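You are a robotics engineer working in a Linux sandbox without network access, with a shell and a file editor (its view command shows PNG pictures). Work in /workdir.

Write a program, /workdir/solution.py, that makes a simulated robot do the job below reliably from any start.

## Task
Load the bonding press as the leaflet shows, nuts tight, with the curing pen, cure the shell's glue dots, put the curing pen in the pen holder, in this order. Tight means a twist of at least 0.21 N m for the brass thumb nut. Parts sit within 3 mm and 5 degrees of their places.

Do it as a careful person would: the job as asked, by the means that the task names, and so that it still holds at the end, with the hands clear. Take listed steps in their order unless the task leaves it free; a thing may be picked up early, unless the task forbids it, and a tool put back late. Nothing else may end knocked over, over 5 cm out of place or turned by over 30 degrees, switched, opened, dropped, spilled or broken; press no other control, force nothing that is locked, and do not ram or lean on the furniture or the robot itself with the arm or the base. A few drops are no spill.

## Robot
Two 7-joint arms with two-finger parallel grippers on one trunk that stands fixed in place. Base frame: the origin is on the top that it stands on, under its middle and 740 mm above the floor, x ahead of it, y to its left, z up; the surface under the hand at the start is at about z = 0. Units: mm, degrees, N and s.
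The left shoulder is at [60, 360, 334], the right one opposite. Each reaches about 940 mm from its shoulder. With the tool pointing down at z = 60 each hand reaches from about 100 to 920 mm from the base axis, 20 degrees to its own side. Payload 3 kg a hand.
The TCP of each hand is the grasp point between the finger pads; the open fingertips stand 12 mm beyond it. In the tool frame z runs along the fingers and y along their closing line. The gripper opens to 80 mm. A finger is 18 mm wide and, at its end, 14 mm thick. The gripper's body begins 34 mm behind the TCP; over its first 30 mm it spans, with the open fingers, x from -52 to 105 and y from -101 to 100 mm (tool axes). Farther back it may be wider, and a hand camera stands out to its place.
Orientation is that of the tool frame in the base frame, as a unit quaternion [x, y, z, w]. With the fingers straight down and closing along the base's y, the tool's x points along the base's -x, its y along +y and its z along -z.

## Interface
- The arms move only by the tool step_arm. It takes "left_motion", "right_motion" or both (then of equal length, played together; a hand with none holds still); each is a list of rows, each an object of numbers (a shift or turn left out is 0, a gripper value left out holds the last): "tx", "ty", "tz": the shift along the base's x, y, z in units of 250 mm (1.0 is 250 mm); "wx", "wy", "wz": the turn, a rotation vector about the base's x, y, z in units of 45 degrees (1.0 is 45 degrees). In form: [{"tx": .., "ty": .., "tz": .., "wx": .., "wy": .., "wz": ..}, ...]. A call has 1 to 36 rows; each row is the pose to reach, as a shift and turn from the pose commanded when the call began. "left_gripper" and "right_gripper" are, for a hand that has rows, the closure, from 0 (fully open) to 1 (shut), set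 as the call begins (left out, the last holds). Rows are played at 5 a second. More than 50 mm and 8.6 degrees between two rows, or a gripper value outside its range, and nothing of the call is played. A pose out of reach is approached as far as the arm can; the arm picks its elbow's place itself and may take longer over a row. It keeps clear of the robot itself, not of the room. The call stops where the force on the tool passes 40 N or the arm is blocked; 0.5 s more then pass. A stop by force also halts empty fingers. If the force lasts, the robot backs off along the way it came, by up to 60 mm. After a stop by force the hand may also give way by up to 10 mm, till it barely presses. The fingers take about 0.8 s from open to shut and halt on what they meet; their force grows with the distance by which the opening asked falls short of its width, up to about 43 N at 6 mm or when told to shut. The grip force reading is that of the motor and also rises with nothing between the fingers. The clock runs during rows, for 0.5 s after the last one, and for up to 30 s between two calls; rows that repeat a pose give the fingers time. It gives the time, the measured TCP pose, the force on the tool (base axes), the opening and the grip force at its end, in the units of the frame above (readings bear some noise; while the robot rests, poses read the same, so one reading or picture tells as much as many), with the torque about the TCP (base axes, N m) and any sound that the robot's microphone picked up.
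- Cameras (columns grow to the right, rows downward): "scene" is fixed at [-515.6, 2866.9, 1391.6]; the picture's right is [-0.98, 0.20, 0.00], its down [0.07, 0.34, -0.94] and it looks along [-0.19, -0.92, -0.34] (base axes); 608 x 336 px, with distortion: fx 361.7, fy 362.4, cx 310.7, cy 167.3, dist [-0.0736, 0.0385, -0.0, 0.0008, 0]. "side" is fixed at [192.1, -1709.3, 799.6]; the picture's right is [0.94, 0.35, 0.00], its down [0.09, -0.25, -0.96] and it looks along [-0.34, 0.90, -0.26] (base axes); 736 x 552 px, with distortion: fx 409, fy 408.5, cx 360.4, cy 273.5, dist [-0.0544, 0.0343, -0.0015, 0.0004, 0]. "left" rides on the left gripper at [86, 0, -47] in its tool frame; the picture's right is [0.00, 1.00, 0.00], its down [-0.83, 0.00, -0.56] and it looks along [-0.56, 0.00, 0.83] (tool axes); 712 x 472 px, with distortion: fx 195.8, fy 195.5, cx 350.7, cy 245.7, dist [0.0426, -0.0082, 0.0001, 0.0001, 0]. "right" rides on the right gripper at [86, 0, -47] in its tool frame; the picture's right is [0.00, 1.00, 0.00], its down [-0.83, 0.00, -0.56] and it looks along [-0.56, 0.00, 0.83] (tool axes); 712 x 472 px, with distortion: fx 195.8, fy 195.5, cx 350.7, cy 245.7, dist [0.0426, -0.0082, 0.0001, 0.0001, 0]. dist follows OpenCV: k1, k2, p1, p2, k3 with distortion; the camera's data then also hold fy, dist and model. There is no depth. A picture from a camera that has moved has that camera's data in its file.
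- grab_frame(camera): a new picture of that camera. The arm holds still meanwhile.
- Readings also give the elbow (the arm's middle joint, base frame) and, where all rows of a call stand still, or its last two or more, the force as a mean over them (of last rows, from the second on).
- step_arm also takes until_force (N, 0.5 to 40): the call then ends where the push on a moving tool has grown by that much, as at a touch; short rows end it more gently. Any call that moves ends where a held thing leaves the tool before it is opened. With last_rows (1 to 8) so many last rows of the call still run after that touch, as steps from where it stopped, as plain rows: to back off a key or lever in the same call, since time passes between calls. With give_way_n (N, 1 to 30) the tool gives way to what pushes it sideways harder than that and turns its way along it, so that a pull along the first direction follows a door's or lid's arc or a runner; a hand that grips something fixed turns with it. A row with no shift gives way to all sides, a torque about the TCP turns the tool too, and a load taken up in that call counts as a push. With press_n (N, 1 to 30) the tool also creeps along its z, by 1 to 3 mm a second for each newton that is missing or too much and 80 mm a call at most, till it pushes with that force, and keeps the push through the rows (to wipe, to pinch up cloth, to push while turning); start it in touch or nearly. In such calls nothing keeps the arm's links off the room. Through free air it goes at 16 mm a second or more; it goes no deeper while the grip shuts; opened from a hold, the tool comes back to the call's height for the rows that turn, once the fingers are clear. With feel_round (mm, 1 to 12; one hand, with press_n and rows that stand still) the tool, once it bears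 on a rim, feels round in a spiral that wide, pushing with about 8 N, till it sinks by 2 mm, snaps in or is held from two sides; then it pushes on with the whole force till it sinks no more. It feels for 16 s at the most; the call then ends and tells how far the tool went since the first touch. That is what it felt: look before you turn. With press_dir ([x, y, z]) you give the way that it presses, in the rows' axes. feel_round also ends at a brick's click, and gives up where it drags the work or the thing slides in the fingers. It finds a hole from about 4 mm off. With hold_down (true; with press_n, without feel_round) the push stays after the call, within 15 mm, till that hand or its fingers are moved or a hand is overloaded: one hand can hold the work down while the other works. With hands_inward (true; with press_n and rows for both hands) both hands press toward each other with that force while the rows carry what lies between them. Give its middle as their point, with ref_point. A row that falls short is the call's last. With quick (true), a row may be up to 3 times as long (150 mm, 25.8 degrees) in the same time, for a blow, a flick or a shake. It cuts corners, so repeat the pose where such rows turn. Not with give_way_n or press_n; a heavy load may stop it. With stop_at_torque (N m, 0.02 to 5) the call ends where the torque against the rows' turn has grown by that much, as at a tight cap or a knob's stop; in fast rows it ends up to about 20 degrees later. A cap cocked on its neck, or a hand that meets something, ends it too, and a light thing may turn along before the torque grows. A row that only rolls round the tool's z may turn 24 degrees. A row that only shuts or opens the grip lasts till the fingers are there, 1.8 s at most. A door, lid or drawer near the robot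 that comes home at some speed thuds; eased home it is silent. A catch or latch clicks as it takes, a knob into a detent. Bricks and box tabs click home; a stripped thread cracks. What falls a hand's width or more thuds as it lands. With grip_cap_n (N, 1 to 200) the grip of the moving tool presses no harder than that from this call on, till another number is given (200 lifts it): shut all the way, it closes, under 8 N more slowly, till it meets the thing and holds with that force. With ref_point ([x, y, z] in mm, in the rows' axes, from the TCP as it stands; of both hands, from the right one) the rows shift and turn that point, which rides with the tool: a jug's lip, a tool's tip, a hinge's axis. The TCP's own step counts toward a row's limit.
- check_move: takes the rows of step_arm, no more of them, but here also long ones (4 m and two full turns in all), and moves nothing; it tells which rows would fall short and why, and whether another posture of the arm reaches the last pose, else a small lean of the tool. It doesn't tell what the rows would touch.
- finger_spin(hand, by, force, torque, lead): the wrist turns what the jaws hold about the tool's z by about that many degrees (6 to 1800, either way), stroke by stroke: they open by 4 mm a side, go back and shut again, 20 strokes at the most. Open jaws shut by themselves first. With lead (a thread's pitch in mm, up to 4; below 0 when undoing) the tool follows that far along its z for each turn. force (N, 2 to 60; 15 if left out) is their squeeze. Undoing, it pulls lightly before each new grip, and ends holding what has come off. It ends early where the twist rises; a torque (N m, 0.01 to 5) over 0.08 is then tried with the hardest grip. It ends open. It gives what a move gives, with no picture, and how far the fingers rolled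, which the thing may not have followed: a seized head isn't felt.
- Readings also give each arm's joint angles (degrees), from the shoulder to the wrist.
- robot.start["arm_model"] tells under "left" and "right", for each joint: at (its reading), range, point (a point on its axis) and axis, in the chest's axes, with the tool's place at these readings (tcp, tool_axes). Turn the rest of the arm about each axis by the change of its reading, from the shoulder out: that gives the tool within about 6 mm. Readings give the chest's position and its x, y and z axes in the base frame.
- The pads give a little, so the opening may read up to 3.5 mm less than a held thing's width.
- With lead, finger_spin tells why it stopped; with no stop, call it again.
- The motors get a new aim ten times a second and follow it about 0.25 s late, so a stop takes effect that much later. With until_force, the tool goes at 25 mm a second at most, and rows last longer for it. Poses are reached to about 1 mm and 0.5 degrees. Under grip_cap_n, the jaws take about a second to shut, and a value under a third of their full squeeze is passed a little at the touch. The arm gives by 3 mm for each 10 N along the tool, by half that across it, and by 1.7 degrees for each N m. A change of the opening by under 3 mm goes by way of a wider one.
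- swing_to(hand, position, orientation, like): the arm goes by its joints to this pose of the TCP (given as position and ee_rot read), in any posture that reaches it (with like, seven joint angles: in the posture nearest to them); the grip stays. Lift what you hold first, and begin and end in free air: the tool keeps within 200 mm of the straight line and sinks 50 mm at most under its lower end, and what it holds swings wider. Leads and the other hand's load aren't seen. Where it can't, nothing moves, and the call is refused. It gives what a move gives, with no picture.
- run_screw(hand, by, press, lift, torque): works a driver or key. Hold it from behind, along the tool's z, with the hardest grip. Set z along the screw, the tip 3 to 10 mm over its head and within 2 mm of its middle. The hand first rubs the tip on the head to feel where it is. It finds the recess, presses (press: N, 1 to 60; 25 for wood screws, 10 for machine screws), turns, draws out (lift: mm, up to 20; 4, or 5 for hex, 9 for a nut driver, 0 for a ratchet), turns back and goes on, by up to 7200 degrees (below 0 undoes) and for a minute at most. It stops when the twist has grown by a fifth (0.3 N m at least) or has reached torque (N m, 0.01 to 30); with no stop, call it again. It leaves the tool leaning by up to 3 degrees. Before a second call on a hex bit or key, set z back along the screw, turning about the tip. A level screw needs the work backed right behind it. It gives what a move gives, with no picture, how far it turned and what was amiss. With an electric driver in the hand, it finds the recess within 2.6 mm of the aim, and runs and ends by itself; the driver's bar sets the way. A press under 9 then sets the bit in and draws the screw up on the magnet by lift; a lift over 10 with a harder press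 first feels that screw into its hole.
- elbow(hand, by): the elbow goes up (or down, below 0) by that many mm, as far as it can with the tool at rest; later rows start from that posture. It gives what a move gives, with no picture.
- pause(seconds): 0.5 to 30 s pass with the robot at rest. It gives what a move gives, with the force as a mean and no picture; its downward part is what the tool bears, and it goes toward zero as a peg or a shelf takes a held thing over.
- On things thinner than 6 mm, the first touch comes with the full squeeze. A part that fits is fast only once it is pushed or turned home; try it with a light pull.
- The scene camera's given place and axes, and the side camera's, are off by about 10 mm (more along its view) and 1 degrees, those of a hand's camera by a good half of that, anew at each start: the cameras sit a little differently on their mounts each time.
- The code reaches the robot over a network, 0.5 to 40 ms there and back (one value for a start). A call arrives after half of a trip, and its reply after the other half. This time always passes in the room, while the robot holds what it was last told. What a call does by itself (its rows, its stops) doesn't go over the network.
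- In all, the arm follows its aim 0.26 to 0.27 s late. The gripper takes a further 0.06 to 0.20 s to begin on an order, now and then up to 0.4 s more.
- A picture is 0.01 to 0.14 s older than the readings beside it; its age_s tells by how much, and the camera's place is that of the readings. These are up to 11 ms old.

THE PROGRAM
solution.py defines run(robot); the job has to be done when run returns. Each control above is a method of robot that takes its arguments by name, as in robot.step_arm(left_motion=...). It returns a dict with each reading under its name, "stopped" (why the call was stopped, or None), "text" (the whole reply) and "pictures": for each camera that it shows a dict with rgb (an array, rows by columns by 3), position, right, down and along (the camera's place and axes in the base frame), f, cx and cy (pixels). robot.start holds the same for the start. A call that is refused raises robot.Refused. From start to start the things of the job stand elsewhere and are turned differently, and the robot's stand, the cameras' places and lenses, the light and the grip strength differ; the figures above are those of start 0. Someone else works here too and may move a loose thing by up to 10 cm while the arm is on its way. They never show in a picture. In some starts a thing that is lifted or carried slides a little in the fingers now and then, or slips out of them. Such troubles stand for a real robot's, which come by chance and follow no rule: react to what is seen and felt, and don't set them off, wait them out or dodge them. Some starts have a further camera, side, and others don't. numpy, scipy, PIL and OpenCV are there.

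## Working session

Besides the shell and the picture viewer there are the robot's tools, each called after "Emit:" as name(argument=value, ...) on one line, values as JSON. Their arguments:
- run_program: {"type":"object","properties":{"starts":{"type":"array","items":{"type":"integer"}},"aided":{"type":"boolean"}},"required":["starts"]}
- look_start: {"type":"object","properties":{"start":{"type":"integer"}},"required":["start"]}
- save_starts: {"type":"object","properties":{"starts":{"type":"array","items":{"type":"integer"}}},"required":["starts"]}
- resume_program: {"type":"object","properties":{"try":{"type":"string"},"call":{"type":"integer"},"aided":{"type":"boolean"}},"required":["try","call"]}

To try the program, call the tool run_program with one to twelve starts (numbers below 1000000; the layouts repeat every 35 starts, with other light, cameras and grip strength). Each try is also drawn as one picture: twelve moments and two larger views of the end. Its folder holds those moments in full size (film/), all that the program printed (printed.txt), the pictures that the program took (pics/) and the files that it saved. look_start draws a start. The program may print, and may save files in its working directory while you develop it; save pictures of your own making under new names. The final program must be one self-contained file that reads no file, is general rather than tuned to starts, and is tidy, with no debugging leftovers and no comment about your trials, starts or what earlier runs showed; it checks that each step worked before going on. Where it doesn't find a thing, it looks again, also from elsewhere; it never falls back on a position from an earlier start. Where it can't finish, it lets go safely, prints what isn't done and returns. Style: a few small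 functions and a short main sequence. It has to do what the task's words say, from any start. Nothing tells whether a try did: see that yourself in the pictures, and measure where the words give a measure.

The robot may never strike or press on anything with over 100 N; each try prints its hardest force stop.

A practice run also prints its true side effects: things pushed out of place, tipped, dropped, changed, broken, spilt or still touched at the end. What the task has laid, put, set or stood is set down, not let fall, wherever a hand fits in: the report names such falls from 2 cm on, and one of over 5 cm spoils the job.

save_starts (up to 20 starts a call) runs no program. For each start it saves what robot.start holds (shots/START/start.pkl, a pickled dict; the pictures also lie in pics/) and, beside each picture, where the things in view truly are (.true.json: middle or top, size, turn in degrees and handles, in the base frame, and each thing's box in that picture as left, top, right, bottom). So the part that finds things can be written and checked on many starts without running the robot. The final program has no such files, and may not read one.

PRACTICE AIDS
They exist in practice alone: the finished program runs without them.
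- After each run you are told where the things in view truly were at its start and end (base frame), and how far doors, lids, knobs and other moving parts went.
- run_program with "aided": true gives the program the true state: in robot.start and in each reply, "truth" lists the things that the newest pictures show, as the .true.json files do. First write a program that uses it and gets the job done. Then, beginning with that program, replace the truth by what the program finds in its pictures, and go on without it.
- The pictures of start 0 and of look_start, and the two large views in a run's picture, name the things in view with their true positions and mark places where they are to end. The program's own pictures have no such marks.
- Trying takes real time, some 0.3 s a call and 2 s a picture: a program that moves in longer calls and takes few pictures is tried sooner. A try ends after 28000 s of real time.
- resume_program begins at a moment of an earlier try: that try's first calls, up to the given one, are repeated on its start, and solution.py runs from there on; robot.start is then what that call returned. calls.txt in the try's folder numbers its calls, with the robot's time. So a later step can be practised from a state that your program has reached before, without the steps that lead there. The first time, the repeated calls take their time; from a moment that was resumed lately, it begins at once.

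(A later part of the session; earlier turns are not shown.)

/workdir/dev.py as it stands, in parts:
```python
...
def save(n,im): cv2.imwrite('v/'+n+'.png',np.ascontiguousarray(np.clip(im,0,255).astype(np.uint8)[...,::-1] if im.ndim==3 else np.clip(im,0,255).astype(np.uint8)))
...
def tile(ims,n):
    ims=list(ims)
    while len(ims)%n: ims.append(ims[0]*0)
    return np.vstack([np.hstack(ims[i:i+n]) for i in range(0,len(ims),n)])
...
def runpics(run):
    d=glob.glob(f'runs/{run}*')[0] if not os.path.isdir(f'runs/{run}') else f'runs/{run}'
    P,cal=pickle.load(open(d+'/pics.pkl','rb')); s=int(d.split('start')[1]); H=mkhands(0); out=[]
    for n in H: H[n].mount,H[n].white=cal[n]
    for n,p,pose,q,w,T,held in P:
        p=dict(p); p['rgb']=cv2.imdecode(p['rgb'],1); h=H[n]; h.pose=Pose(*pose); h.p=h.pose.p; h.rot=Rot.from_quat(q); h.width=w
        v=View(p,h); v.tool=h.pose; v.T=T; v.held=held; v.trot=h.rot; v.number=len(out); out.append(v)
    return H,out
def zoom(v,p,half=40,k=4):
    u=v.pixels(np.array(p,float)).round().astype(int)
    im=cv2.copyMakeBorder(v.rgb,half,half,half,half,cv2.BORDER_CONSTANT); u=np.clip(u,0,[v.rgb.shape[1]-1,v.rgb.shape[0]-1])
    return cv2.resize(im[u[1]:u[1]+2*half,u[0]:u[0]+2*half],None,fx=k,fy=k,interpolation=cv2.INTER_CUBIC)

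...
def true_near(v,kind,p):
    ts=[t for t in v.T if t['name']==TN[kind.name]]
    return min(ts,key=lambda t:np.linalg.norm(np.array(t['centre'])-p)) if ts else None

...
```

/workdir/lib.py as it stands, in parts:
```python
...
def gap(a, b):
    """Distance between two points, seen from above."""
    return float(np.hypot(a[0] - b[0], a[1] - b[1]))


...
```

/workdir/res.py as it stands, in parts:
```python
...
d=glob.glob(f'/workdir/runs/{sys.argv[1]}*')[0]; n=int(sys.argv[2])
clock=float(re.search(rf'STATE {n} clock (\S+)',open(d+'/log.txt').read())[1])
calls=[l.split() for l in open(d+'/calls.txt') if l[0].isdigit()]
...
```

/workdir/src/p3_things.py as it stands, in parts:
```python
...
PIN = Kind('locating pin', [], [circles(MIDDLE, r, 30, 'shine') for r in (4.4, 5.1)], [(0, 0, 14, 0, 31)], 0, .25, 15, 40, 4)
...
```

```bash
cd /workdir; ./lg 057_start124 'load locating' 250 | grep -v -- '-> \[\] ' | awk '!seen[substr($0,7)]++' | head -90
```

```text
   94 load pin
   94  choose <pin [214.4  13.9   0. ] s0.76 m0.81> [<pin [188.5 -64.   54. ]>] [  ]
   94  bring_out <pin [214.4  13.9   0. ] s0.76 m0.81>
   94   move_aside <pin [214.4  13.9   0. ] s0.76 m0.81> pin [     ]
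   94    choose <pin [214.4  13.9   0. ] s0.76 m0.81> [<pin [400. 390.   0.]>] [     ]
   94     -> [l w21 (213.5,18.8,29.0 y-80 l-20)->(397.5,394.3,29.0 y-60 l-20)] 
  126      ->  <pin [212.9  13.2   0. ] s0.76 m0.81>TRUE[214.0, 13.0, 16.0] y145.0 t0 z[0.0, 31.0]
  127     STOP l (210.7,36.0,109.5 y-80 l-20) F [-0.6, 0.7, 0.0]  left hand out of reach, approached as far as the arm can: row 1 (row 1: joint 4 at its end (1 is at the shoulder); short by 7.0 mm and 0.0 degrees) [153.6, -6.8, -93.7, 173.5, -2.6, -1
  128     STOP l (210.7,35.2,107.0 y-80 l-20) F [-1.0, 0.1, -0.8]  left hand out of reach, approached as far as the arm can: row 1 (row 1: joint 1, 4 at its end (1 is at the shoulder); short by 9.0 mm and 0.0 degrees) [160.4, -7.2, -99.9, 173.3, -0.3
  129     STOP l (211.6,34.8,105.9 y-80 l-20) F [0.6, 0.0, 0.6]  left hand out of reach, approached as far as the arm can: row 1 (row 1: joint 1, 4 at its end (1 is at the shoulder); short by 14.0 mm and 0.0 degrees) [163.1, -7.4, -102.3, 173.1, 0.7,
  130     STOP l (210.3,35.0,105.3 y-80 l-20) F [0.1, -0.8, 0.8]  left hand out of reach, approached as far as the arm can: row 1 (row 1: joint 1, 4 at its end (1 is at the shoulder); short by 14.0 mm and 0.0 degrees) [163.1, -8.9, -99.3, 173.0, 11.1
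  131     STOP l (210.6,35.0,105.3 y-80 l-20) F [-0.5, -0.3, 0.5]  left hand out of reach, approached as far as the arm can: row 1 (row 1: joint 1, 4 at its end (1 is at the shoulder); short by 14.0 mm and 0.0 degrees) [163.1, -8.8, -99.3, 173.0, 11.
  131     STOP l (210.5,35.0,105.3 y-80 l-20) F [0.1, 0.6, -0.1]  left hand out of reach, approached as far as the arm can: row 1 (row 1: joint 1, 4 at its end (1 is at the shoulder); short by 5.0 mm and 0.0 degrees) [163.1, -8.8, -99.3, 173.0, 11.1,
  132     STOP l (210.5,35.0,105.3 y-80 l-20) F [0.2, 0.3, 0.6]  left hand out of reach, approached as far as the arm can: row 1 (row 1: joint 1, 4 at its end (1 is at the shoulder); short by 13.0 mm and 0.0 degrees) [163.1, -8.9, -99.3, 173.0, 11.1,
  133     STOP l (210.5,35.0,105.3 y-80 l-20) F [0.3, -0.3, 0.0]  left hand out of reach, approached as far as the arm can: row 1 (row 1: joint 1, 4 at its end (1 is at the shoulder); short by 13.0 mm and 0.0 degrees) [163.1, -8.8, -99.3, 173.0, 11.1
  134     STOP l (210.8,36.0,105.2 y-80 l-20) F [-0.1, 0.4, -0.7]  left hand out of reach, approached as far as the arm can: row 1 (row 1: joint 1, 4 at its end (1 is at the shoulder); short by 13.0 mm and 0.0 degrees) [162.6, -8.9, -98.9, 173.1, 10.
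  134     STOP l (210.9,35.7,104.2 y-80 l-20) F [-0.5, 0.2, 0.2]  left hand out of reach, approached as far as the arm can: row 1 (row 1: joint 1, 4 at its end (1 is at the shoulder); short by 13.0 mm and 0.0 degrees) [164.4, -9.1, -100.7, 173.0, 11.
  138     find_near pin [212.9  13.2   0. ]
  149       -> [<pin [214.   12.9   0. ] s0.94 m0.81>] 
  149       -> [<pin [214.9  11.6   0. ] s0.46 m0.81>] 
  149      dark_patches pin [#23 #24 #25]
  149       -> [<pin [204.9  11.2   0. ]>] 
  159       -> [<pin [213.6  13.    0. ] s0.78 m0.81>] 
  159       -> [<pin [215.6  15.    0. ] s0.25 m0.81>] 
  159      ->  KNOWN locating_pin<pin [213.6  13.    0. ] s0.78 m0.81> TRUE ((214.0, 13.0, 16.0), 145.0, 0, (0.0, 31.0))
  159     !! take the fingers did not get hold of the pin
  159    !! move_aside the fingers did not get hold of the pin
  159   !! bring_out the fingers did not get hold of the pin
  159  !! load the fingers did not get hold of the pin
  159  choose <pin [213.6  13.    0. ] s0.78 m0.81> [<pin [188.5 -64.   54. ]>] [  ]
  159  bring_out <pin [213.6  13.    0. ] s0.78 m0.81>
  159   move_aside <pin [213.6  13.    0. ] s0.78 m0.81> pin [     ]
  159    choose <pin [213.6  13.    0. ] s0.78 m0.81> [<pin [400. 390.   0.]>] [     ]
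  159     -> [l w21 (212.8,17.9,29.0 y-80 l-20)->(397.5,394.3,29.0 y-60 l-20)] 
  184      ->  <pin [213.1  12.9   0. ] s0.78 m0.81>TRUE[214.0, 13.0, 16.0] y145.0 t0 z[0.0, 31.0]
  198     ->  width 12.7 force 37.6
  201      ->  #29 w12.9 held [ 4.5 -0.  28.8] centre [400.1 389.7  54.8] TRUE[400.0, 390.0, 55.0] y158.0 t0 z[39.0, 70.0]
  208     STOP l (397.6,394.2,28.7 y-60 l-19) F [0.3, 0.0, 0.3] 5 :  
  208     -> True (397.6,394.2,28.7 y-60 l-19) F[0.3, 0.0, 0.3]
  211    -> True 
  211   -> True 
  211  choose <pin [ 188.5 -302.6    0. ] s0.79 m0.82> [<pin [188.5 -64.   54. ]>] [  ]
  211   -> [l w30 (188.5,-302.6,24.0 y-140 l-20)->(188.5,-64.0,78.0 y-120 l-20)] 
  220    ->  <pin [ 188.6 -303.     0. ] s0.79 m0.82>TRUE[188.0, -303.0, 16.0] y-25.0 t0 z[0.0, 31.0]
  226   STOP l (188.6,-302.6,42.7 y-140 l-20) F [0.0, -0.3, 0.4]  left hand out of reach, approached as far as the arm can: row 2 (row 2: the arm would meet the robot's body; short by 4.0 mm and 0.0 degrees) [63.3, 44.7, 15.1, 102.8, 17.1, 26.3, -81.
  233   STOP l (188.6,-303.7,38.4 y-140 l-20) F [-0.7, 1.0, 0.0]  left hand out of reach, approached as far as the arm can: row 3 (row 3: the arm would meet the robot's body; short by 9.0 mm and 0.0 degrees) [62.9, 45.5, 15.5, 102.2, 16.7, 26.5, -81.
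  233   ->  width 13.0 force 37.2
  233  STOP l (188.9,-303.6,40.5 y-140 l-20) F [-0.4, -0.2, -0.4]  left hand out of reach, approached as far as the arm can: row 1 (row 1: the arm would meet the robot's body; short by 34.0 mm and 0.0 degrees) [62.8, 45.2, 15.5, 102.3, 16.7, 26.7, -8
  233  !! load the left hand could not get to [188. -64. 118.]
  233 put_back left
  234  STOP l (188.8,-303.6,40.4 y-140 l-20) F [-0.4, -0.2, -0.4]  left hand out of reach, approached as far as the arm can: row 1 (row 1: the arm would meet the robot's body; short by 30.0 mm and 0.0 degrees) [62.8, 45.2, 15.5, 102.2, 16.7, 26.7, -8
  234  !! put_back the left hand could not get to [ 189. -303.   64.]
  235  STOP l (188.8,-303.6,40.5 y-140 l-20) F [-0.4, 0.7, -0.5]  left hand out of reach, approached as far as the arm can: row 1 (row 1: the arm would meet the robot's body; short by 30.0 mm and 0.0 degrees) [62.8, 45.2, 15.5, 102.2, 16.7, 26.7, -81
  236  STOP l (188.8,-303.6,40.5 y-140 l-20) F [0.1, 1.1, -0.9]  left hand out of reach, approached as far as the arm can: row 1 (row 1: the arm would meet the robot's body; short by 30.0 mm and 0.0 degrees) [62.8, 45.2, 15.5, 102.2, 16.7, 26.7, -81.
  237    ->  #31 w13.0 held [ 8.4 -0.  22.7] centre [ 189.9 -303.2   55.6] TRUE[190.0, -303.0, 56.0] y-25.0 t0 z[40.0, 71.0]
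  239   STOP l (188.6,-303.3,42.2 y-140 l-20) F [0.2, 0.2, -0.6]  left hand out of reach, approached as far as the arm can: row 3 (row 3: the arm would meet the robot's body; short by 11.0 mm and 0.0 degrees) [63.0, 44.9, 15.3, 102.4, 17.1, 26.8, -81
  246   STOP l (188.5,-304.0,24.0 y-140 l-20) F [0.4, 0.2, -0.1] 6 :  
  246   -> True (188.5,-304.0,24.0 y-140 l-20) F[0.4, 0.2, -0.1]
  249 find_near pin [ 188.6 -303.     0. ]
  280   -> [<pin [ 188.4 -303.8    0. ] s0.84 m0.89> <pin [ 300.3 -184.5    0. ] s0.15 m0.22>] 
  280   -> [<pin [ 186.5 -306.     0. ] s0.18 m0.89>] 
  280  dark_patches pin [#32 #33 #34]
  280   -> [<pin [ 190.6 -309.     0. ]>] 
  305   -> [<pin [ 188.1 -303.9    0. ] s0.61 m0.61>] 
  305  ->  KNOWN locating_pin<pin [ 188.1 -303.9    0. ] s0.61 m0.61> TRUE ((188.0, -304.0, 16.0), -24.0, 0, (0.0, 31.0))
  305  choose <pin [ 188.1 -303.9    0. ] s0.61 m0.61> [<pin [188.5 -64.   54. ]>] [  ]
  305  bring_out <pin [ 188.1 -303.9    0. ] s0.61 m0.61>
  305   move_aside <pin [ 188.1 -303.9    0. ] s0.61 m0.61> pin [     ]
  305    choose <pin [ 188.1 -303.9    0. ] s0.61 m0.61> [<pin [ 350. -260.    0.]>] [     ]
  305    -> False 
  305   -> False 
  305  choose <pin [159.9 188.5   0. ] s0.70 m0.61> [<pin [188.5 -64.   54. ]>] [  ]
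  350   -> [r w30 (159.9,188.5,24.0 y-100 l10)->(261.5,-64.0,78.0 y0 l10)] 
  363    ->  <pin [159.4 188.5   0. ] s0.70 m0.61>TRUE[160.0, 189.0, 16.0] y76.0 t0 z[0.0, 31.0]
  376   ->  width 12.7 force 37.2
  385    ->  #39 w12.7 held [-4.6 -0.  23.8] centre [262.  -64.3 109.2] TRUE[261.0, -64.0, 110.0] y175.0 t0 z[94.0, 125.0]
  392   STOP r (261.5,-63.8,77.9 y-0 l10) F [0.8, -0.8, 1.3] 9 :  
  392   -> True (261.5,-63.8,77.9 y-0 l10) F[0.8, -0.8, 1.3]
  396   -> <pin [261.9 -63.5  54. ] s0.99 m0.00> off [0.4 0.5 0. ] TRUE[261.0, -64.0, 70.0] y175.0 t0 z[54.0, 85.0]
  407   -> [l w30 (188.1,-303.9,24.0 y-170 l-20)->(261.5,-136.0,78.0 y-120 l-20)] 
  422    ->  <pin [ 189.  -304.1    0. ] s0.61 m0.61>TRUE[188.0, -304.0, 16.0] y-24.0 t0 z[0.0, 31.0]
  436   ->  width 13.1 force 36.8
  437  STOP l (189.0,-304.9,93.4 y-170 l-20) F [-0.1, -0.7, 0.6] 3 : the arm was blocked (arm near the other arm) 
  437  !! load the left hand could not get to [ 262. -136.  118.]
  441    ->  #42 w13.1 held [ 7.9 -0.  22.3] centre [ 188.1 -302.7   51.9] TRUE[188.0, -303.0, 52.0] y-24.0 t0 z[36.0, 67.0]
  448   STOP l (189.6,-304.2,23.9 y-170 l-20) F [0.0, 0.2, -0.2] 5 :  
  448   -> True (189.6,-304.2,23.9 y-170 l-20) F[0.0, 0.2, -0.2]
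  451 find_near pin [ 189.  -304.1    0. ]
  483   -> [<pin [ 189.  -304.3    0. ] s0.84 m0.87>] 
  483   -> [<pin [ 186.4 -305.9    0. ] s0.16 m0.87> <pin [ 303.9 -176.9    0. ] s0.16 m0.29>] 
```

```bash
cd /workdir; cat > lg2 <<'E'
#!/bin/bash
# lg2 run t0 t1 [width]
./lg $1 . 400 | awk -v a=$2 -v b=$3 '$1>=a && $1<=b' | grep -v -- '-> \[\] \|dark_patches\|^ *[0-9]* *-> \[<\|!! \(move_aside\|bring_out\|take\)\| bring_out\|-> True $\|-> False $' | sed 's/\(left\|right\) hand out of reach, approached as far as the arm can: //; s/(1 is at the shoulder)//; s/the arm would meet/meets/; s/ and 0.0 degrees//; s/  */ /g; s/\[ /[/g; s/row [0-9, ]* (row/(row/' | awk '{k=$0; sub(/^ *[0-9]+ /,"",k); k=substr(k,1,22); if (k!=last) print; last=k}' | cut -c1-${4:-190}
E
chmod +x lg2; ./lg2 057_start124 483 1300 | head -90
```

```text
 513 -> KNOWN locating_pin<pin [188.6 -304.3 0. ] s0.66 m0.58> TRUE ((189.0, -304.0, 16.0), -25.0, 0, (0.0, 31.0))
 513 load pin
 513 choose <pin [188.6 -304.3 0. ] s0.66 m0.58> [<pin [188.5 -64. 54. ]>] []
 513 move_aside <pin [188.6 -304.3 0. ] s0.66 m0.58> pin []
 513 choose <pin [188.6 -304.3 0. ] s0.66 m0.58> [<pin [350. -260. 0.]>] []
 513 choose <pin [550.1 129.5 0. ] s0.58 m0.62> [<pin [188.5 -64. 54. ]>] []
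 513 -> [l w30 (550.1,129.5,24.0 y-70 l-20)->(261.5,-136.0,78.0 y-120 l-20)] 
 544 STOP l (227.8,-336.3,252.8 y-39 l10) F [0.5, 1.0, -0.5] (row 6: meets the other arm; short by 24.0 mm) [58.2, 43.4, 25.5, 68.6, -10.9, 79.3, 42.4]
 544 !! load the left hand could not get to [542. 152. 120.]
 544 load pin
 544 choose <pin [188.6 -304.3 0. ] s0.66 m0.58> [<pin [188.5 -64. 54. ]>] []
 544 move_aside <pin [188.6 -304.3 0. ] s0.66 m0.58> pin []
 544 choose <pin [188.6 -304.3 0. ] s0.66 m0.58> [<pin [350. -260. 0.]>] []
 544 choose <pin [550.1 129.5 0. ] s0.58 m0.62> [<pin [188.5 -64. 54. ]>] []
 573 STOP l (227.7,-336.3,252.8 y-39 l10) F [0.0, 0.3, -0.6] (row 1: meets the other arm; short by 31.0 mm) [58.3, 43.4, 25.5, 68.5, -10.9, 79.3, 42.4]
 583 -> [r w30 (550.1,129.5,24.0 y130 l55)->(261.5,-136.0,78.0 y0 l55)] 
 594 -> <pin [551.9 130.5 0. ] s0.58 m0.62>TRUE[552.0, 130.0, 16.0] y111.0 t0 z[0.0, 31.0]
 608 -> width 12.8 force 36.9
 614 -> #50 w12.9 held [-22.6 -0. 15.4] centre [262. -135.5 105.1] TRUE[262.0, -135.0, 107.0] y-12.0 t0 z[92.0, 123.0]
 622 STOP r (261.5,-136.1,79.4 y0 l55) F [0.1, -0.5, 1.6] 9 : 
 622 -> True (261.5,-136.1,79.4 y0 l55) F[0.1, -0.5, 1.6]
 625 -> <pin [261.1 -136.1 54. ] s1.00 m0.00> off [-0.4 -0.1 0. ] TRUE[261.0, -136.0, 70.0] y-12.0 t0 z[54.0, 85.0]
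 625 choose <pin [188.6 -304.3 0. ] s0.66 m0.58> [<pin [188.5 -64. 54. ]>] []
 636 move_aside <pin [188.6 -304.3 0. ] s0.66 m0.58> pin []
 636 choose <pin [188.6 -304.3 0. ] s0.66 m0.58> [<pin [350. -260. 0.]>] []
 636 -> [l w21 (184.0,-308.1,29.0 y-140 l-30)->(513.0,224.8,29.0 y-60 l-30)] 
 672 -> <pin [189. -304.9 0. ] s0.66 m0.58>TRUE[189.0, -304.0, 16.0] y-25.0 t0 z[0.0, 31.0]
 682 -> width 13.0 force 36.5
 690 -> #53 w13.0 held [21.2 0. 24.5] centre [509.5 230.9 52.8] TRUE[509.0, 231.0, 55.0] y56.0 t2 z[39.0, 71.0]
 697 STOP l (512.6,224.2,29.3 y-59 l-30) F [-0.2, 0.2, 0.2] 7 : 
 697 -> True (512.6,224.2,29.3 y-59 l-30) F[-0.2, 0.2, 0.2]
 700 choose <pin [510. 230. 0.]> [<pin [188.5 -64. 54. ]>] []
 700 -> [l w30 (510.0,230.0,24.0 y-60 l10)->(188.5,-64.0,78.0 y-120 l10)] 
 706 -> <pin [508.6 229.6 0. ]>TRUE[509.0, 230.0, 16.0] y56.0 t0 z[0.0, 31.0]
 720 -> width 12.7 force 37.1
 726 -> #55 w12.9 held [-3.5 0. 23.6] centre [188.7 -63.8 109.4] TRUE[189.0, -64.0, 109.0] y6.0 t0 z[94.0, 125.0]
 733 STOP l (188.4,-64.3,78.0 y-120 l10) F [-0.5, -0.4, 0.8] 9 : 
 733 -> True (188.4,-64.3,78.0 y-120 l10) F[-0.5, -0.4, 0.8]
 736 -> <pin [188.4 -64. 54. ] s0.97 m0.00> off [-0.1 0. 0. ] TRUE[188.0, -64.0, 70.0] y6.0 t0 z[54.0, 85.0]
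 736 choose <pin [400. 390. 0.]> [<pin [188.5 -136. 54. ]>] []
 736 -> [l w30 (400.0,390.0,24.0 y-40 l10)->(188.5,-136.0,78.0 y-180 l10)] 
 743 -> <pin [399.4 389.7 0. ]>TRUE[400.0, 390.0, 16.0] y158.0 t0 z[0.0, 31.0]
 756 -> width 13.1 force 37.0
 763 -> #58 w13.2 held [-4. 0. 23.9] centre [189.3 -136.4 110.3] TRUE[189.0, -136.0, 109.0] y13.0 t0 z[94.0, 125.0]
 770 STOP l (188.7,-135.4,79.7 y180 l10) F [-0.4, 0.0, 0.4] 8 : 
 770 -> True (188.7,-135.4,79.7 y180 l10) F[-0.4, 0.0, 0.4]
 774 -> <pin [188.6 -135.5 54. ] s1.00 m0.00> off [0.1 0.5 0. ] TRUE[188.0, -136.0, 70.0] y13.0 t0 z[54.0, 85.0]
 774 load shell
 774 choose <shell [348.5 -130.6 0. ] y101.6 s0.67 m0.84> [<shell [225. -100. 64.] y90.0>] []
 774 move_aside <shell [348.5 -130.6 0. ] y101.6 s0.67 m0.84> shell []
 774 choose <shell [348.5 -130.6 0. ] y101.6 s0.67 m0.84> [] []
 774 slide <shell [348.5 -130.6 0. ] y101.6 s0.67 m0.84> [-0. -100. 0.]
 783 -> <shell [348.9 -130.4 0. ] y101.7 s0.67 m0.84>TRUE[348.0, -130.0, 7.0] y102.0 t0 z[0.0, 13.0]
 787 STOP l (348.8,-131.0,12.4 y-161 l-0) F [-0.6, -0.5, -0.2] 11 : 
 789 STOP l (349.6,-134.8,12.5 y-161 l0) F [0.5, -0.9, 0.4] 6 : the force on the tool passed its limit at 40 N (the readings are from after the stop) 
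 790 find_near shell [348.9 -200.4 0. ]
 843 -> KNOWN shell<shell [388.3 -212.6 0. ] y99.7 s0.75 m0.81> TRUE ((388.0, -213.0, 7.0), 100.0, 0, (0.0, 13.0))
 843 choose <shell [388.3 -212.6 0. ] y99.7 s0.75 m0.81> [<shell [225. -100. 64.] y90.0>] []
 843 move_aside <shell [388.3 -212.6 0. ] y99.7 s0.75 m0.81> shell []
 843 choose <shell [388.3 -212.6 0. ] y99.7 s0.75 m0.81> [] []
 843 slide <shell [388.3 -212.6 0. ] y99.7 s0.75 m0.81> [-40. 0. 0.]
 853 -> <shell [388.4 -212.4 0. ] y99.7 s0.75 m0.81>TRUE[388.0, -213.0, 7.0] y100.0 t0 z[0.0, 13.0]
 857 STOP r (387.8,-212.2,15.3 y24 l-0) F [0.4, -0.5, 0.4] 10 : 
 862 find_near shell [360.4 -212.4 0. ]
 899 -> KNOWN shell<shell [349.5 -212.4 0. ] y99.9 s0.76 m0.83> TRUE ((349.0, -212.0, 7.0), 100.0, 0, (0.0, 13.0))
 899 choose <shell [349.5 -212.4 0. ] y99.9 s0.76 m0.83> [<shell [225. -100. 64.] y90.0>] []
 908 -> [l w76 (349.5,-212.4,16.0 y-80 l10)->(225.0,-100.0,80.0 y-90 l10)] 
 921 -> <shell [349.3 -212.5 0. ] y100.0 s0.76 m0.83>TRUE[349.0, -212.0, 7.0] y100.0 t0 z[0.0, 13.0]
 932 -> width 57.0 force 36.8
 936 -> #77 w57.0 held [-2.5 -0. 16.5] centre [224.9 -99.7 116.5] TRUE[225.0, -100.0, 117.0] y90.0 t0 z[110.0, 123.0]
 943 STOP l (225.1,-100.4,81.3 y-90 l10) F [0.0, 0.7, 0.5] 11 : 
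 943 -> True (225.1,-100.4,81.3 y-90 l10) F[0.0, 0.7, 0.5]
 947 -> <shell [225.3 -99.8 64. ] y89.9 s0.70 m0.00> off [0.2 0.2 0. ] TRUE[225.0, -100.0, 71.0] y90.0 t0 z[64.0, 77.0]
 947 check_pins
 950 load display
 950 choose <display [36.6 196.9 0. ] y170.5 s0.68 m0.73> [<display [225. -100. 67.] y90.0>] []
 950 move_aside <display [36.6 196.9 0. ] y170.5 s0.68 m0.73> display []
 950 choose <display [36.6 196.9 0. ] y170.5 s0.68 m0.73> [<display [520. 260. 0.] y120.0>] []
 963 -> [r w56 (36.6,196.9,16.0 y132 l-20)->(520.0,260.0,16.0 y120 l-20)] 
 974 STOP r (52.5,180.1,303.8 y132 l-20) F [-0.3, -0.9, -0.3] (row 15: meets the other arm; short by 29.0 mm) [125.0, -6.6, -36.3, 133.8, 16.0, 38.2, -55.3]
 974 !! load the right hand could not get to [53. 179. 112.]
 974 load display
 974 choose <display [36.6 196.9 0. ] y170.5 s0.68 m0.73> [<display [225. -100. 67.] y90.0>] []
 974 move_aside <display [36.6 196.9 0. ] y170.5 s0.68 m0.73> display []
 974 choose <display [36.6 196.9 0. ] y170.5 s0.68 m0.73> [<display [520. 260. 0.] y120.0>] []
 974 slide <display [36.6 196.9 0. ] y170.5 s0.68 m0.73> [86.6 -50. 0. ]
 992 -> <display [35.5 197.4 0. ] y170.7 s0.68 m0.73>TRUE[36.0, 197.0, 5.0] y-9.0 t0 z[0.0, 9.0]
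 993 STOP r (59.1,185.4,53.0 y148 l-20) F [0.0, -0.1, -0.8] (row 4: meets the robot's body; short by 8.0 mm) [118.0, 31.6, -27.6, 126.4, 70.9, 31.7, -116.7]
 994 STOP r (59.1,185.4,52.8 y148 l-20) F [0.0, 0.1, -0.5] (row 1: meets the robot's body; short by 8.0 mm) [118.0, 31.6, -27.6, 126.4, 70.9, 31.7, -116.7]
 996 STOP r (59.3,185.6,50.6 y148 l-20) F [0.4, -0.3, 0.5] (row 1: meets the robot's body; short by 6.0 mm) [117.8, 31.9, -27.4, 126.3, 71.2, 31.6, -117.0]
```

```bash
cd /workdir; ./lg2 057_start124 997 1300 | head -50 | cut -c1-200; grep -c "out of reach" runs/05[347]_start*/log.txt | tr '\n' ' ' | sed 's/runs\///g; s/\/log.txt//g'
```

```text
 998 STOP r (59.2,185.5,44.3 y148 l-20) F [-0.1, -0.4, -0.4] (row 2: meets the robot's body; short by 4.0 mm) [117.3, 32.8, -26.7, 125.9, 72.1, 31.3, -117.8]
 998 STOP r (59.1,186.0,41.5 y148 l-20) F [-0.2, 0.7, -0.7] (row 1: meets the robot's body; short by 0.0 mm) [117.0, 33.2, -26.4, 125.6, 72.5, 31.2, -118.2]
 1000 find_near display [96.1 162.4 0. ]
 1002 STOP r (59.9,185.4,275.9 y148 l-20) F [0.1, 0.2, -0.3] (row 6: meets the other arm; short by 39.0 mm) [128.5, -0.4, -42.0, 130.6, 25.8, 42.7, -79.6]
 1064 STOP r (47.0,158.4,314.6 y107 l0) F [0.0, 0.0, -0.5] (row 7: meets the other arm; short by 16.0 mm) [-12.4, 14.1, 107.0, 125.4, -15.6, 59.9, -4.4]
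 1064 -> KNOWN display<display [35.9 197.4 0. ] y170.5 s0.55 m0.79> TRUE ((36.0, 197.0, 5.0), -9.0, 0, (0.0, 9.0))
 1064 choose <display [35.9 197.4 0. ] y170.5 s0.55 m0.79> [<display [225. -100. 67.] y90.0>] []
 1064 move_aside <display [35.9 197.4 0. ] y170.5 s0.55 m0.79> display []
 1064 choose <display [35.9 197.4 0. ] y170.5 s0.55 m0.79> [<display [520. 260. 0.] y120.0>] []
 1064 slide <display [35.9 197.4 0. ] y170.5 s0.55 m0.79> [67.6 18.1 0. ]
 1084 -> <display [35.8 197.1 0. ] y170.7 s0.55 m0.79>TRUE[36.0, 197.0, 5.0] y-9.0 t0 z[0.0, 9.0]
 1085 STOP r (56.6,196.8,52.1 y140 l-20) F [-1.2, -0.5, 0.0] (row 4: meets the robot's body; short by 7.0 mm) [36.9, 43.2, 43.4, 128.8, -43.5, 13.5, -28.3]
 1088 STOP r (55.7,195.9,23.8 y141 l-20) F [0.8, -0.7, 0.5] 10 : 
 1094 find_near display [83.1 209.8 0. ]
 1194 STOP r (120.0,192.7,315.4 y126 l0) F [-1.0, -0.6, -0.5] (row 13: meets the other arm; short by 4.0 mm) [89.5, 2.3, -5.7, 118.2, 0.0, 59.5, -41.9]
 1194 -> KNOWN display<display [102.3 215.5 0. ] y170.2 s0.56 m0.84> TRUE ((102.0, 216.0, 5.0), -10.0, 0, (0.0, 9.0))
 1194 choose <display [102.3 215.5 0. ] y170.2 s0.56 m0.84> [<display [225. -100. 67.] y90.0>] []
 1194 move_aside <display [102.3 215.5 0. ] y170.2 s0.56 m0.84> display []
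 1194 choose <display [102.3 215.5 0. ] y170.2 s0.56 m0.84> [<display [530. 190. 0.] y120.0>] []
 1194 -> [r w56 (102.3,215.5,16.0 y132 l-20)->(390.0,350.0,16.0 y60 l-20)] 
 1200 -> <display [102.3 215.7 0. ] y170.0 s0.56 m0.84>TRUE[102.0, 216.0, 5.0] y-10.0 t0 z[0.0, 9.0]
 1211 -> width 25.1 force 37.6
 1213 STOP r (102.1,215.4,255.9 y132 l-20) F [-0.9, -0.9, 0.4] (row 6: meets the other arm; short by 21.0 mm) [91.8, 5.4, -8.3, 127.5, 26.6, 36.8, -68.5]
 1213 !! load the right hand could not get to [390. 349. 51.]
 1213 put_back right
 1214 STOP r (102.1,215.4,255.8 y132 l-20) F [-0.4, -0.4, -0.5] (row 1: meets the other arm; short by 41.0 mm) [91.8, 5.4, -8.3, 127.6, 26.6, 36.7, -68.5]
 1214 !! put_back the right hand could not get to [103. 216. 51.]
 1214 put_back right
 1215 STOP r (102.1,215.4,255.8 y132 l-20) F [-0.6, 0.2, -0.7] (row 1: meets the other arm; short by 42.0 mm) [91.8, 5.4, -8.3, 127.6, 26.6, 36.7, -68.5]
 1215 !! put_back the right hand could not get to [103. 216. 51.]
 1215 put_back right
 1216 STOP r (102.1,215.4,255.8 y132 l-20) F [-0.6, -0.4, 0.1] (row 1: meets the other arm; short by 41.0 mm) [91.8, 5.4, -8.3, 127.6, 26.6, 36.7, -68.5]
 1216 !! put_back the right hand could not get to [103. 216. 51.]
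 1216 put_back right
 1216 STOP r (102.1,215.4,255.8 y132 l-20) F [0.4, 0.4, -0.3] (row 1: meets the other arm; short by 41.0 mm) [91.8, 5.4, -8.3, 127.6, 26.6, 36.7, -68.5]
 1216 !! put_back the right hand could not get to [103. 216. 51.]
 1216 put_back right
 1217 STOP r (102.1,215.4,255.8 y132 l-20) F [-0.9, 0.7, 0.3] (row 1: meets the other arm; short by 40.0 mm) [91.8, 5.4, -8.3, 127.6, 26.6, 36.7, -68.5]
 1217 !! put_back the right hand could not get to [103. 216. 51.]
 1217 put_back right
 1218 STOP r (102.1,215.4,255.8 y132 l-20) F [-0.2, 0.4, 0.6] (row 1: meets the other arm; short by 41.0 mm) [91.8, 5.4, -8.3, 127.6, 26.6, 36.7, -68.5]
 1218 !! put_back the right hand could not get to [103. 216. 51.]
 1218 put_back right
 1219 STOP r (102.1,215.4,255.8 y132 l-20) F [0.3, -0.3, -0.6] (row 1: meets the other arm; short by 41.0 mm) [91.8, 5.4, -8.3, 127.6, 26.6, 36.7, -68.5]
 1219 !! put_back the right hand could not get to [103. 216. 51.]
 1219 put_back right
 1220 STOP r (102.1,215.4,255.8 y132 l-20) F [-0.3, 0.5, -0.9] (row 1: meets the other arm; short by 41.0 mm) [91.8, 5.4, -8.3, 127.6, 26.6, 36.7, -68.5]
 1220 !! put_back the right hand could not get to [103. 216. 51.]
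 1220 put_back right
 1220 STOP r (102.1,215.4,255.8 y132 l-20) F [-0.6, -0.2, -1.3] (row 1: meets the other arm; short by 41.0 mm) [91.8, 5.4, -8.3, 127.6, 26.6, 36.7, -68.5]
053_start102:0 053_start105:0 053_start112:0 053_start113:0 053_start114:0 053_start115:0 053_start116:0 053_start117:1 053_start118:0 053_start119:0 054_start114:0 054_start116:0 054_start120:0 054_start121:0 054_start122:0 054_start123:0 054_start124:7 054_start125:0 054_start126:0 054_start127:0 057_start124:56 057_start128:0 057_start129:0 057_start130:2 057_start131:0 057_start132:0 057_start133:0 057_start134:0 057_start135:0 
```

```bash
cd /workdir; ./lg 057_start131 'load shell' 50 | head -1;  ./lg2 057_start131 330 1100 200| sed -n '/load shell/,$p' | head -70
```

```text
  241 load shell
```

```bash
cd /workdir; ./lg2 057_start131 241 1100 200| head -80
```

```text
 241 -> <pin [238.3 -35.8 54. ] s0.91 m0.00> off [0. 0.1 0. ] TRUE[238.0, -36.0, 70.0] y-25.0 t0 z[54.0, 85.0]
 241 load shell
 241 choose <shell [575.4 313.4 0. ] y89.9 s0.75 m0.80> [<shell [274.8 0. 64. ] y90.0>] []
 251 -> [l w76 (575.4,313.4,16.0 y-90 l10)->(274.8,0.0,80.0 y-90 l10)] 
 257 -> <shell [575.7 313.4 0. ] y89.9 s0.75 m0.80>TRUE[576.0, 313.0, 7.0] y90.0 t0 z[0.0, 13.0]
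 271 -> width 57.2 force 34.6
 276 -> #35 w57.2 held [-3.5 0. 16. ] centre [275.2 -0.2 117.5] TRUE[275.0, 0.0, 117.0] y90.0 t0 z[111.0, 124.0]
 284 STOP l (274.7,0.2,80.5 y-90 l10) F [0.2, 0.0, 0.3] 11 : 
 284 -> True (274.7,0.2,80.5 y-90 l10) F[0.2, 0.0, 0.3]
 287 -> <shell [274.9 -0.2 64. ] y90.2 s0.70 m0.00> off [0.1 -0.2 0. ] TRUE[275.0, 0.0, 71.0] y90.0 t0 z[64.0, 77.0]
 287 check_pins
 289 load display
 289 choose <display [110.4 54.5 0. ] y40.5 s0.57 m0.70> [<display [274.8 0. 67. ] y90.0>] []
 299 -> [r w44 (110.4,54.5,16.0 y-139 l0)->(274.8,0.0,83.0 y90 l-0)] 
 310 -> <display [109.9 54.8 0. ] y40.3 s0.57 m0.70>TRUE[110.0, 55.0, 5.0] y-140.0 t0 z[0.0, 9.0]
 322 -> width 24.7 force 34.6
 327 -> #39 w24.7 held [-0.1 -0. 16.4] centre [276.4 0.6 106.9] TRUE[276.0, 0.0, 107.0] y90.0 t0 z[102.0, 112.0]
 333 -> True (274.7,-0.6,90.3 y90 l0) F[0.1, -0.9, -0.6]
 337 -> <display [273.9 -0.5 67.4] y90.5 t0.7 s0.57 m0.00> off [-0.9 -0.5 0.4] TRUE[274.0, 0.0, 72.0] y90.0 t0 z[67.0, 76.0]
 337 load glass
 337 choose <glass [455. 280. 12.9] y90.0 t1.7 s0.55 m0.64> [<glass [274.8 0. 77. ] y90.0>] []
 337 -> [r w76 (454.6,280.0,25.7 y90 l0)->(274.8,-0.0,89.8 y90 l-0)] 
 340 -> <glass [455. 280.4 12.9] y89.9 t1.7 s0.55 m0.64>TRUE[455.0, 280.0, 16.0] y-90.0 t0 z[14.0, 18.0]
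 354 -> width 57.0 force 34.8
 358 -> #42 w57.0 held [-0.2 -0. 12.1] centre [274.6 -0. 113.9] TRUE[274.0, 0.0, 115.0] y-90.0 t0 z[113.0, 117.0]
 363 STOP r (274.7,-0.4,89.4 y90 l0) F [0.1, 0.8, 0.5] 6 : 
 363 -> True (274.7,-0.4,89.4 y90 l0) F[0.1, 0.8, 0.5]
 367 -> <glass [273.8 0.4 77. ] y92.3 s0.38 m0.00> off [-1. 0.4 0. ] TRUE[274.0, 0.0, 79.0] y-88.0 t0 z[77.0, 81.0]
 367 check_pins
 369 find_near pin [238.3 36. 54. ]
 378 -> <pin [230.4 34.7 54. ] s0.75 m0.00> off [-7.9 -1.3 0. ] TRUE[229.0, 24.0, 71.0] y-4.0 t90 z[63.0, 79.0]
 378 nudge <pin [230.4 34.7 54. ] s0.75 m0.00> <pin [238.3 36. 54. ]>
 378 slide <pin [230.4 34.7 54. ] s0.75 m0.00> [8.9 1.5 0. ]
 390 STOP r (230.7,35.4,93.3 y113 l0) F [0.7, -0.8, -0.3] 11 : 
 404 -> <pin [230.4 35.8 54. ] s0.71 m0.00> off [-7.9 -0.2 0. ] TRUE[229.0, 24.0, 71.0] y-4.0 t90 z[63.0, 79.0]
 404 nudge <pin [230.4 35.8 54. ] s0.71 m0.00> <pin [238.3 36. 54. ]>
 404 slide <pin [230.4 35.8 54. ] s0.71 m0.00> [8.9 0.2 0. ]
 414 STOP r (231.1,35.7,89.7 y113 l0) F [0.2, 0.8, 0.0] 12 : 
 427 -> <pin [237.2 35.7 54. ] s0.74 m0.00> off [-1.1 -0.4 0. ] TRUE[237.0, 23.0, 71.0] y-4.0 t90 z[61.0, 81.0]
 427 -> KNOWN locating_pin<pin [238.3 36. 54. ]>P TRUE ((237.0, 23.0, 71.0), -4.0, 90, (61.0, 81.0))
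 427 load pressure plate
 427 choose <plate [278.3 -235.8 0. ] y-3.1 s0.41 m0.56> [<plate [274.8 0. 81. ] y90.0>] []
 437 -> [l w52 (278.3,-235.8,38.0 y177 l0)->(274.8,0.0,119.0 y-90 l-0)] 
 448 -> <plate [278.5 -236.3 0. ] y-3.1 s0.41 m0.56>TRUE[279.0, -236.0, 23.0] y177.0 t0 z[0.0, 45.0]
 462 -> width 32.2 force 35.2
 466 -> #55 w32.2 held [-1.1 0. 38.1] centre [275. 0.1 153.9] TRUE[275.0, 0.0, 154.0] y-90.0 t0 z[131.0, 177.0]
 474 STOP l (274.6,1.3,126.6 y-90 l0) F [0.0, 1.1, -4.1] 12 : 
 474 -> #56 w32.2 held [-1.1 0. 38.1] centre [274.6 0.3 111. ] TRUE[275.0, 1.0, 111.0] y-90.0 t0 z[89.0, 134.0]
 476 -> #57 w32.2 held [-1.1 0. 38.1] centre [275.1 -0. 110. ] TRUE[275.0, 0.0, 110.0] y-90.0 t0 z[87.0, 133.0]
 492 -> #58 w32.2 held [-1.1 0. 38.1] centre [274. -2.3 108. ] TRUE[274.0, -1.0, 108.0] y-90.0 t5 z[77.0, 139.0]
 492 -> False (273.8,-1.9,123.6 y-90 l2) F[6.5, 0.5, 0.9]
 494 -> #59 w32.2 held [-1.1 0. 38.1] centre [271.6 -2. 152.7] TRUE[272.0, -1.0, 153.0] y-89.0 t5 z[123.0, 183.0]
 501 STOP l (275.5,-0.0,143.7 y-90 l0) F [0.3, -0.8, -4.6] 6 : 
 501 -> #60 w32.2 held [-1.1 0. 38.1] centre [275.5 -0.9 128.1] TRUE[275.0, 0.0, 128.0] y-90.0 t2 z[102.0, 155.0]
 502 -> #61 w32.2 held [-1.1 0. 38.1] centre [275.4 -0.4 114.8] TRUE[275.0, 0.0, 115.0] y-90.0 t2 z[89.0, 141.0]
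 510 STOP l (275.1,-1.3,123.3 y-91 l2) F [-0.5, 0.3, -2.4] 6 sank
 510 -> #62 w32.2 held [-1.1 0. 38.1] centre [275.5 -1.7 107.7] TRUE[276.0, 0.0, 108.0] y-90.0 t4 z[78.0, 138.0]
 510 -> False (275.1,-1.3,123.3 y-91 l2) F[-0.5, 0.3, -2.4]
 512 !! load the pressure plate would not go into its place
 512 put_back left
 516 -> #63 w32.2 held [-1.1 0. 38.1] centre [279.4 -236.5 72. ] TRUE[281.0, -237.0, 72.0] y178.0 t2 z[46.0, 99.0]
 522 STOP l (277.8,-236.7,39.1 y176 l0) F [0.9, -0.2, -0.6] 5 : 
 522 -> True (277.8,-236.7,39.1 y176 l0) F[0.9, -0.2, -0.6]
 526 find_near pressure plate [278.5 -236.3 0. ]
 564 -> KNOWN pressure_plate<plate [279. -237. 0.] y-2.6 s0.77 m0.44> TRUE ((279.0, -237.0, 23.0), 177.0, 0, (0.0, 45.0))
 564 load pressure plate
 564 choose <plate [279. -237. 0.] y-2.6 s0.77 m0.44> [<plate [274.8 0. 81. ] y90.0>] []
 572 -> [l w52 (279.0,-237.0,38.0 y167 l0)->(274.8,0.0,119.0 y-100 l-0)] 
 582 -> <plate [278.8 -237. 0. ] y-2.8 s0.77 m0.44>TRUE[279.0, -237.0, 23.0] y177.0 t0 z[0.0, 45.0]
 597 -> width 31.6 force 34.9
 601 -> #72 w31.6 held [-0.1 0. 38.2] centre [273.9 1.1 154.3] TRUE[274.0, 1.0, 154.0] y-90.0 t0 z[132.0, 177.0]
 609 STOP l (275.2,-0.2,126.9 y-99 l0) F [-0.1, 0.2, -3.4] 13 : 
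 609 -> #73 w31.6 held [-0.1 0. 38.2] centre [275.2 -0.3 111.2] TRUE[275.0, 0.0, 111.0] y-90.0 t0 z[88.0, 134.0]
 610 -> #74 w31.6 held [-0.1 0. 38.2] centre [275.5 -0.9 109.4] TRUE[276.0, -1.0, 109.0] y-90.0 t2 z[84.0, 135.0]
 627 -> #75 w31.6 held [-0.1 0. 36.6] centre [274.5 -2.9 108.9] TRUE[275.0, -1.0, 108.0] y-91.0 t5 z[77.0, 138.0]
 627 -> False (274.5,-2.5,123.0 y-100 l-1) F[0.3, 2.1, 11.9]
 629 -> #76 w31.5 held [-0.1 0. 36.6] centre [272.1 -1.2 152.9] TRUE[273.0, 1.0, 152.0] y-91.0 t5 z[121.0, 182.0]
 633 STOP l (274.9,-0.1,148.9 y-100 l0) F [-0.4, 0.3, -3.1] 3 : 
 633 -> #77 w31.5 held [-0.1 0. 36.6] centre [274.9 -0.1 134.8] TRUE[275.0, 1.0, 134.0] y-90.0 t5 z[102.0, 165.0]
 635 -> #78 w31.5 held [-0.1 0. 36.6] centre [275.3 -1.2 128.7] TRUE[275.0, 0.0, 127.0] y-90.0 t3 z[100.0, 155.0]
```

```bash
cd /workdir; ./lg2 057_start131 90 241 170 | grep -v "choose\|True (" | head -30; python -u - <<E
from dev import *
H,V=runpics('057_start131')
ims=[]
for v in V[24:53]:
    t=true_near(v,PIN,np.array([238,36,70])); 
    if t and gap(t['centre'],(238,36))<30: print(v.number,v.hand.name[0],v.tool.p.round(),round(v.tool.yaw),round(v.tool.lean),t['centre'],t['yaw'],t['tilt'],t['foot_top_z'])
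for k in (37,39,40,42,43,44,45,46):
    ims.append(zoom(V[k],(250,25,75),45,4))
save('a',tile(ims,4))
E
sed -n '/^def measure(/,/^class Bench/p' src/p3_things.py
```

```text
 92 -> <press [274.8 0. 0. ] y90.0>
 92 load pin
 92 -> [l w30 (489.3,-0.2,24.0 y-10 l0)->(311.3,-36.0,78.0 y-120 l-0)] 
 103 -> <pin [488.8 0.1 0. ] s0.96 m0.89>TRUE[490.0, 0.0, 16.0] y-137.0 t0 z[0.0, 31.0]
 117 -> width 12.9 force 35.1
 121 -> #23 w12.9 held [-0.4 -0. 24.1] centre [310.9 -35.8 109.4] TRUE[310.0, -37.0, 110.0] y114.0 t0 z[94.0, 125.0]
 128 STOP l (311.8,-35.2,78.0 y-120 l-0) F [-0.8, 0.2, 0.5] 9 : 
 131 -> <pin [310.5 -36.6 54. ] s0.99 m0.00> off [-0.8 -0.6 0. ] TRUE[311.0, -36.0, 70.0] y114.0 t0 z[54.0, 85.0]
 131 -> [l w30 (381.0,258.9,24.0 y-60 l10)->(238.3,36.0,78.0 y-120 l10)] 
 136 -> <pin [381. 260.1 0. ] s0.88 m0.89>TRUE[381.0, 260.0, 16.0] y90.0 t0 z[0.0, 31.0]
 147 -> width 12.9 force 35.5
 150 -> #26 w12.9 held [-4. -0. 23.9] centre [237.1 38.3 108.6] TRUE[237.0, 38.0, 109.0] y29.0 t0 z[93.0, 124.0]
 157 STOP l (239.0,36.1,78.3 y-120 l10) F [-0.3, -0.7, -0.1] 8 : 
 160 -> <pin [239.5 35.3 54. ] s0.97 m0.00> off [1.2 -0.8 0. ] TRUE[239.0, 36.0, 70.0] y29.0 t0 z[54.0, 85.0]
 172 -> [r w30 (317.8,317.0,24.0 y-180 l0)->(311.3,36.0,78.0 y120 l-0)] 
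 183 -> <pin [317.8 316.8 0. ] s0.97 m0.89>TRUE[318.0, 317.0, 16.0] y-112.0 t0 z[0.0, 31.0]
 197 -> width 13.1 force 35.1
 200 -> #29 w13.1 held [0.2 -0. 24. ] centre [312.3 36.3 110.7] TRUE[312.0, 36.0, 111.0] y-171.0 t0 z[95.0, 126.0]
 207 STOP r (310.7,36.1,81.2 y120 l0) F [0.9, -0.4, -0.6] 7 : 
 210 -> <pin [310.7 35.7 54. ] s0.98 m0.00> off [-0.6 -0.2 0. ] TRUE[311.0, 36.0, 70.0] y-171.0 t0 z[54.0, 85.0]
 210 -> [r w30 (213.8,322.5,24.0 y170 l-20)->(238.3,-36.0,78.0 y120 l-20)] 
 213 -> <pin [213.9 322.6 0. ] s0.87 m0.89>TRUE[214.0, 323.0, 16.0] y26.0 t0 z[0.0, 31.0]
 227 -> width 13.0 force 35.1
 230 -> #32 w13.0 held [9.7 0. 25.4] centre [240.2 -37.4 105. ] TRUE[240.0, -37.0, 109.0] y-25.0 t1 z[94.0, 125.0]
 238 STOP r (238.1,-35.5,78.7 y120 l-20) F [0.0, -0.3, -0.5] 9 : 
 241 -> <pin [238.3 -35.8 54. ] s0.91 m0.00> off [0. 0.1 0. ] TRUE[238.0, -36.0, 70.0] y-25.0 t0 z[54.0, 85.0]
 241 load shell
26 l [237.  38. 117.] -120 10 [237.0, 38.0, 109.0] 29.0 0 [93.0, 124.0]
27 l [239.  35. 135.] -120 10 [239.0, 36.0, 70.0] 29.0 0 [54.0, 85.0]
28 r [317. 317. 124.] -180 0 [239.0, 36.0, 70.0] 29.0 0 [54.0, 85.0]
29 r [312.  37. 119.] -240 0 [239.0, 36.0, 70.0] 29.0 0 [54.0, 85.0]
30 r [310.  36. 139.] -240 0 [239.0, 36.0, 70.0] 29.0 0 [54.0, 85.0]
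31 r [239. 320. 119.] -190 -20 [239.0, 36.0, 70.0] 29.0 0 [54.0, 85.0]
32 r [240. -37. 117.] -240 -20 [239.0, 36.0, 70.0] 29.0 0 [54.0, 85.0]
33 r [239. -35. 136.] -240 -20 [239.0, 36.0, 70.0] 29.0 0 [54.0, 85.0]
34 l [574. 302. 116.] -90 10 [239.0, 36.0, 70.0] 29.0 0 [54.0, 85.0]
35 l [275.   0. 127.] -90 10 [239.0, 36.0, 70.0] 29.0 0 [54.0, 85.0]
36 l [274.  -0. 139.] -90 10 [238.0, 36.0, 70.0] 30.0 0 [54.0, 85.0]
37 l [314. -66. 192.] -59 10 [238.0, 36.0, 70.0] 30.0 0 [54.0, 85.0]
38 r [109.  54. 114.] -140 0 [238.0, 36.0, 70.0] 30.0 0 [54.0, 85.0]
39 r [276.   0. 119.] -270 0 [238.0, 36.0, 70.0] 30.0 0 [54.0, 85.0]
40 r [275.  -0. 148.] -270 0 [238.0, 36.0, 70.0] 30.0 0 [54.0, 85.0]
41 r [455. 280. 125.] -270 0 [238.0, 36.0, 70.0] 30.0 0 [54.0, 85.0]
42 r [275.  -0. 124.] 90 0 [238.0, 36.0, 70.0] 30.0 0 [54.0, 85.0]
43 r [275.   0. 146.] -270 0 [229.0, 24.0, 71.0] -4.0 90 [63.0, 79.0]
44 r [313.  65. 193.] 59 10 [229.0, 24.0, 71.0] -4.0 90 [63.0, 79.0]
45 r [276. 121. 146.] 66 25 [229.0, 24.0, 71.0] -4.0 90 [63.0, 79.0]
46 r [186. 110. 145.] -234 25 [229.0, 24.0, 71.0] -4.0 90 [63.0, 79.0]
47 r [329.  45. 144.] 5 25 [229.0, 24.0, 71.0] -4.0 90 [63.0, 79.0]
48 r [276. 120. 144.] 66 25 [229.0, 24.0, 71.0] -4.0 90 [63.0, 79.0]
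49 r [184. 112. 146.] -234 25 [229.0, 24.0, 71.0] -4.0 90 [63.0, 79.0]
50 r [331.  44. 145.] 6 25 [229.0, 24.0, 71.0] -4.0 90 [63.0, 79.0]
51 r [276. 121. 145.] 66 25 [237.0, 23.0, 71.0] -4.0 90 [61.0, 81.0]
52 r [186. 112. 144.] -234 25 [237.0, 23.0, 71.0] -4.0 90 [61.0, 81.0]
def measure(kind, p, yaw, views):
    """Fits a thing that stands level; the glass may also lie on its rest, at any slope."""
    views = sorted((view for view in views if view.sees(p + UP * kind.edges[0].points[0, 2])), key=lambda view: view.remoteness(p))[:4]
    if kind is GLASS:
        p, rot, _ = best_fit(kind.edges, [p + UP * z for z in (0, 7, 14)], [turn(yaw)], views, SLIDE)
        return Thing(kind, *fit(kind.edges, p, rot, views, FREE))
    if kind in (LYING_PIN, NUT_ON_RIM):
        places = [p + shift * heading(yaw) for shift in (-5, 0, 5)]
        return Thing(kind, *best_fit(kind.edges, places, [turn(yaw), turn(yaw + 180)], views, SLIDE, 1.))
    return Thing(kind, *fit(kind.edges, p, turn(yaw), views, kind.moves, 1 if kind is UPTURNED_PIN else max(2, kind.solids[0][2] / 70)))


def is_on_press(thing):
    return thing.p[2] > DECK / 2


def merit(thing):
    return thing.score + thing.kind.favour


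def distinct(things, apart):
    """The things without those that lie on an earlier one."""
    return [thing for k, thing in enumerate(things) if all(gap(thing.p, other.p) > apart for other in things[:k])]


def measure_at(seat, views):
    """Fits a part at its place or close to it; the display may have come to rest aslant."""
    kind, edges = seat.kind, IN_PLACE.get(seat.kind, seat.kind.edges)
    p, rot, score = fit(edges, seat.p, seat.rot, views, kind.moves, 1. if len(views) < 2 else 3.)
    return Thing(kind, *fit(edges, p, rot, views, FREE, .5)) if kind is DISPLAY else Thing(kind, p, rot, score)


def sits_in(thing, seat):
    return (thing.score > (.6 if thing.kind is PIN else thing.kind.sure / 2) and gap(thing.p, seat.p) < 2.5
            and abs(thing.p[2] - seat.p[2]) < 2 and np.degrees((thing.rot * seat.rot.inv()).magnitude()) < 4)


def is_nearly_in(thing, seat):
    """Whether a push may bring a thing home."""
    return thing.kind is not NUT and thing.score > (.7 if thing.kind is PIN else .8 * thing.kind.sure) and gap(thing.p, seat.p) < 30


def has_come_out(pin, views):
    """Whether a pin's hole shows empty, or its top shows beside its place."""
    ring, _, ring_score = fit(RING, at_height(pin.p, 0), pin.rot, views, SHIFT, 1.)
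    top, _, top_score = fit(PIN.edges, pin.p, pin.rot, views, SHIFT, 3.)
    return ring_score > .3 and gap(ring, pin.p) < 1.5 or top_score > .45 and gap(top, pin.p) > 3.5


class Bench:
```

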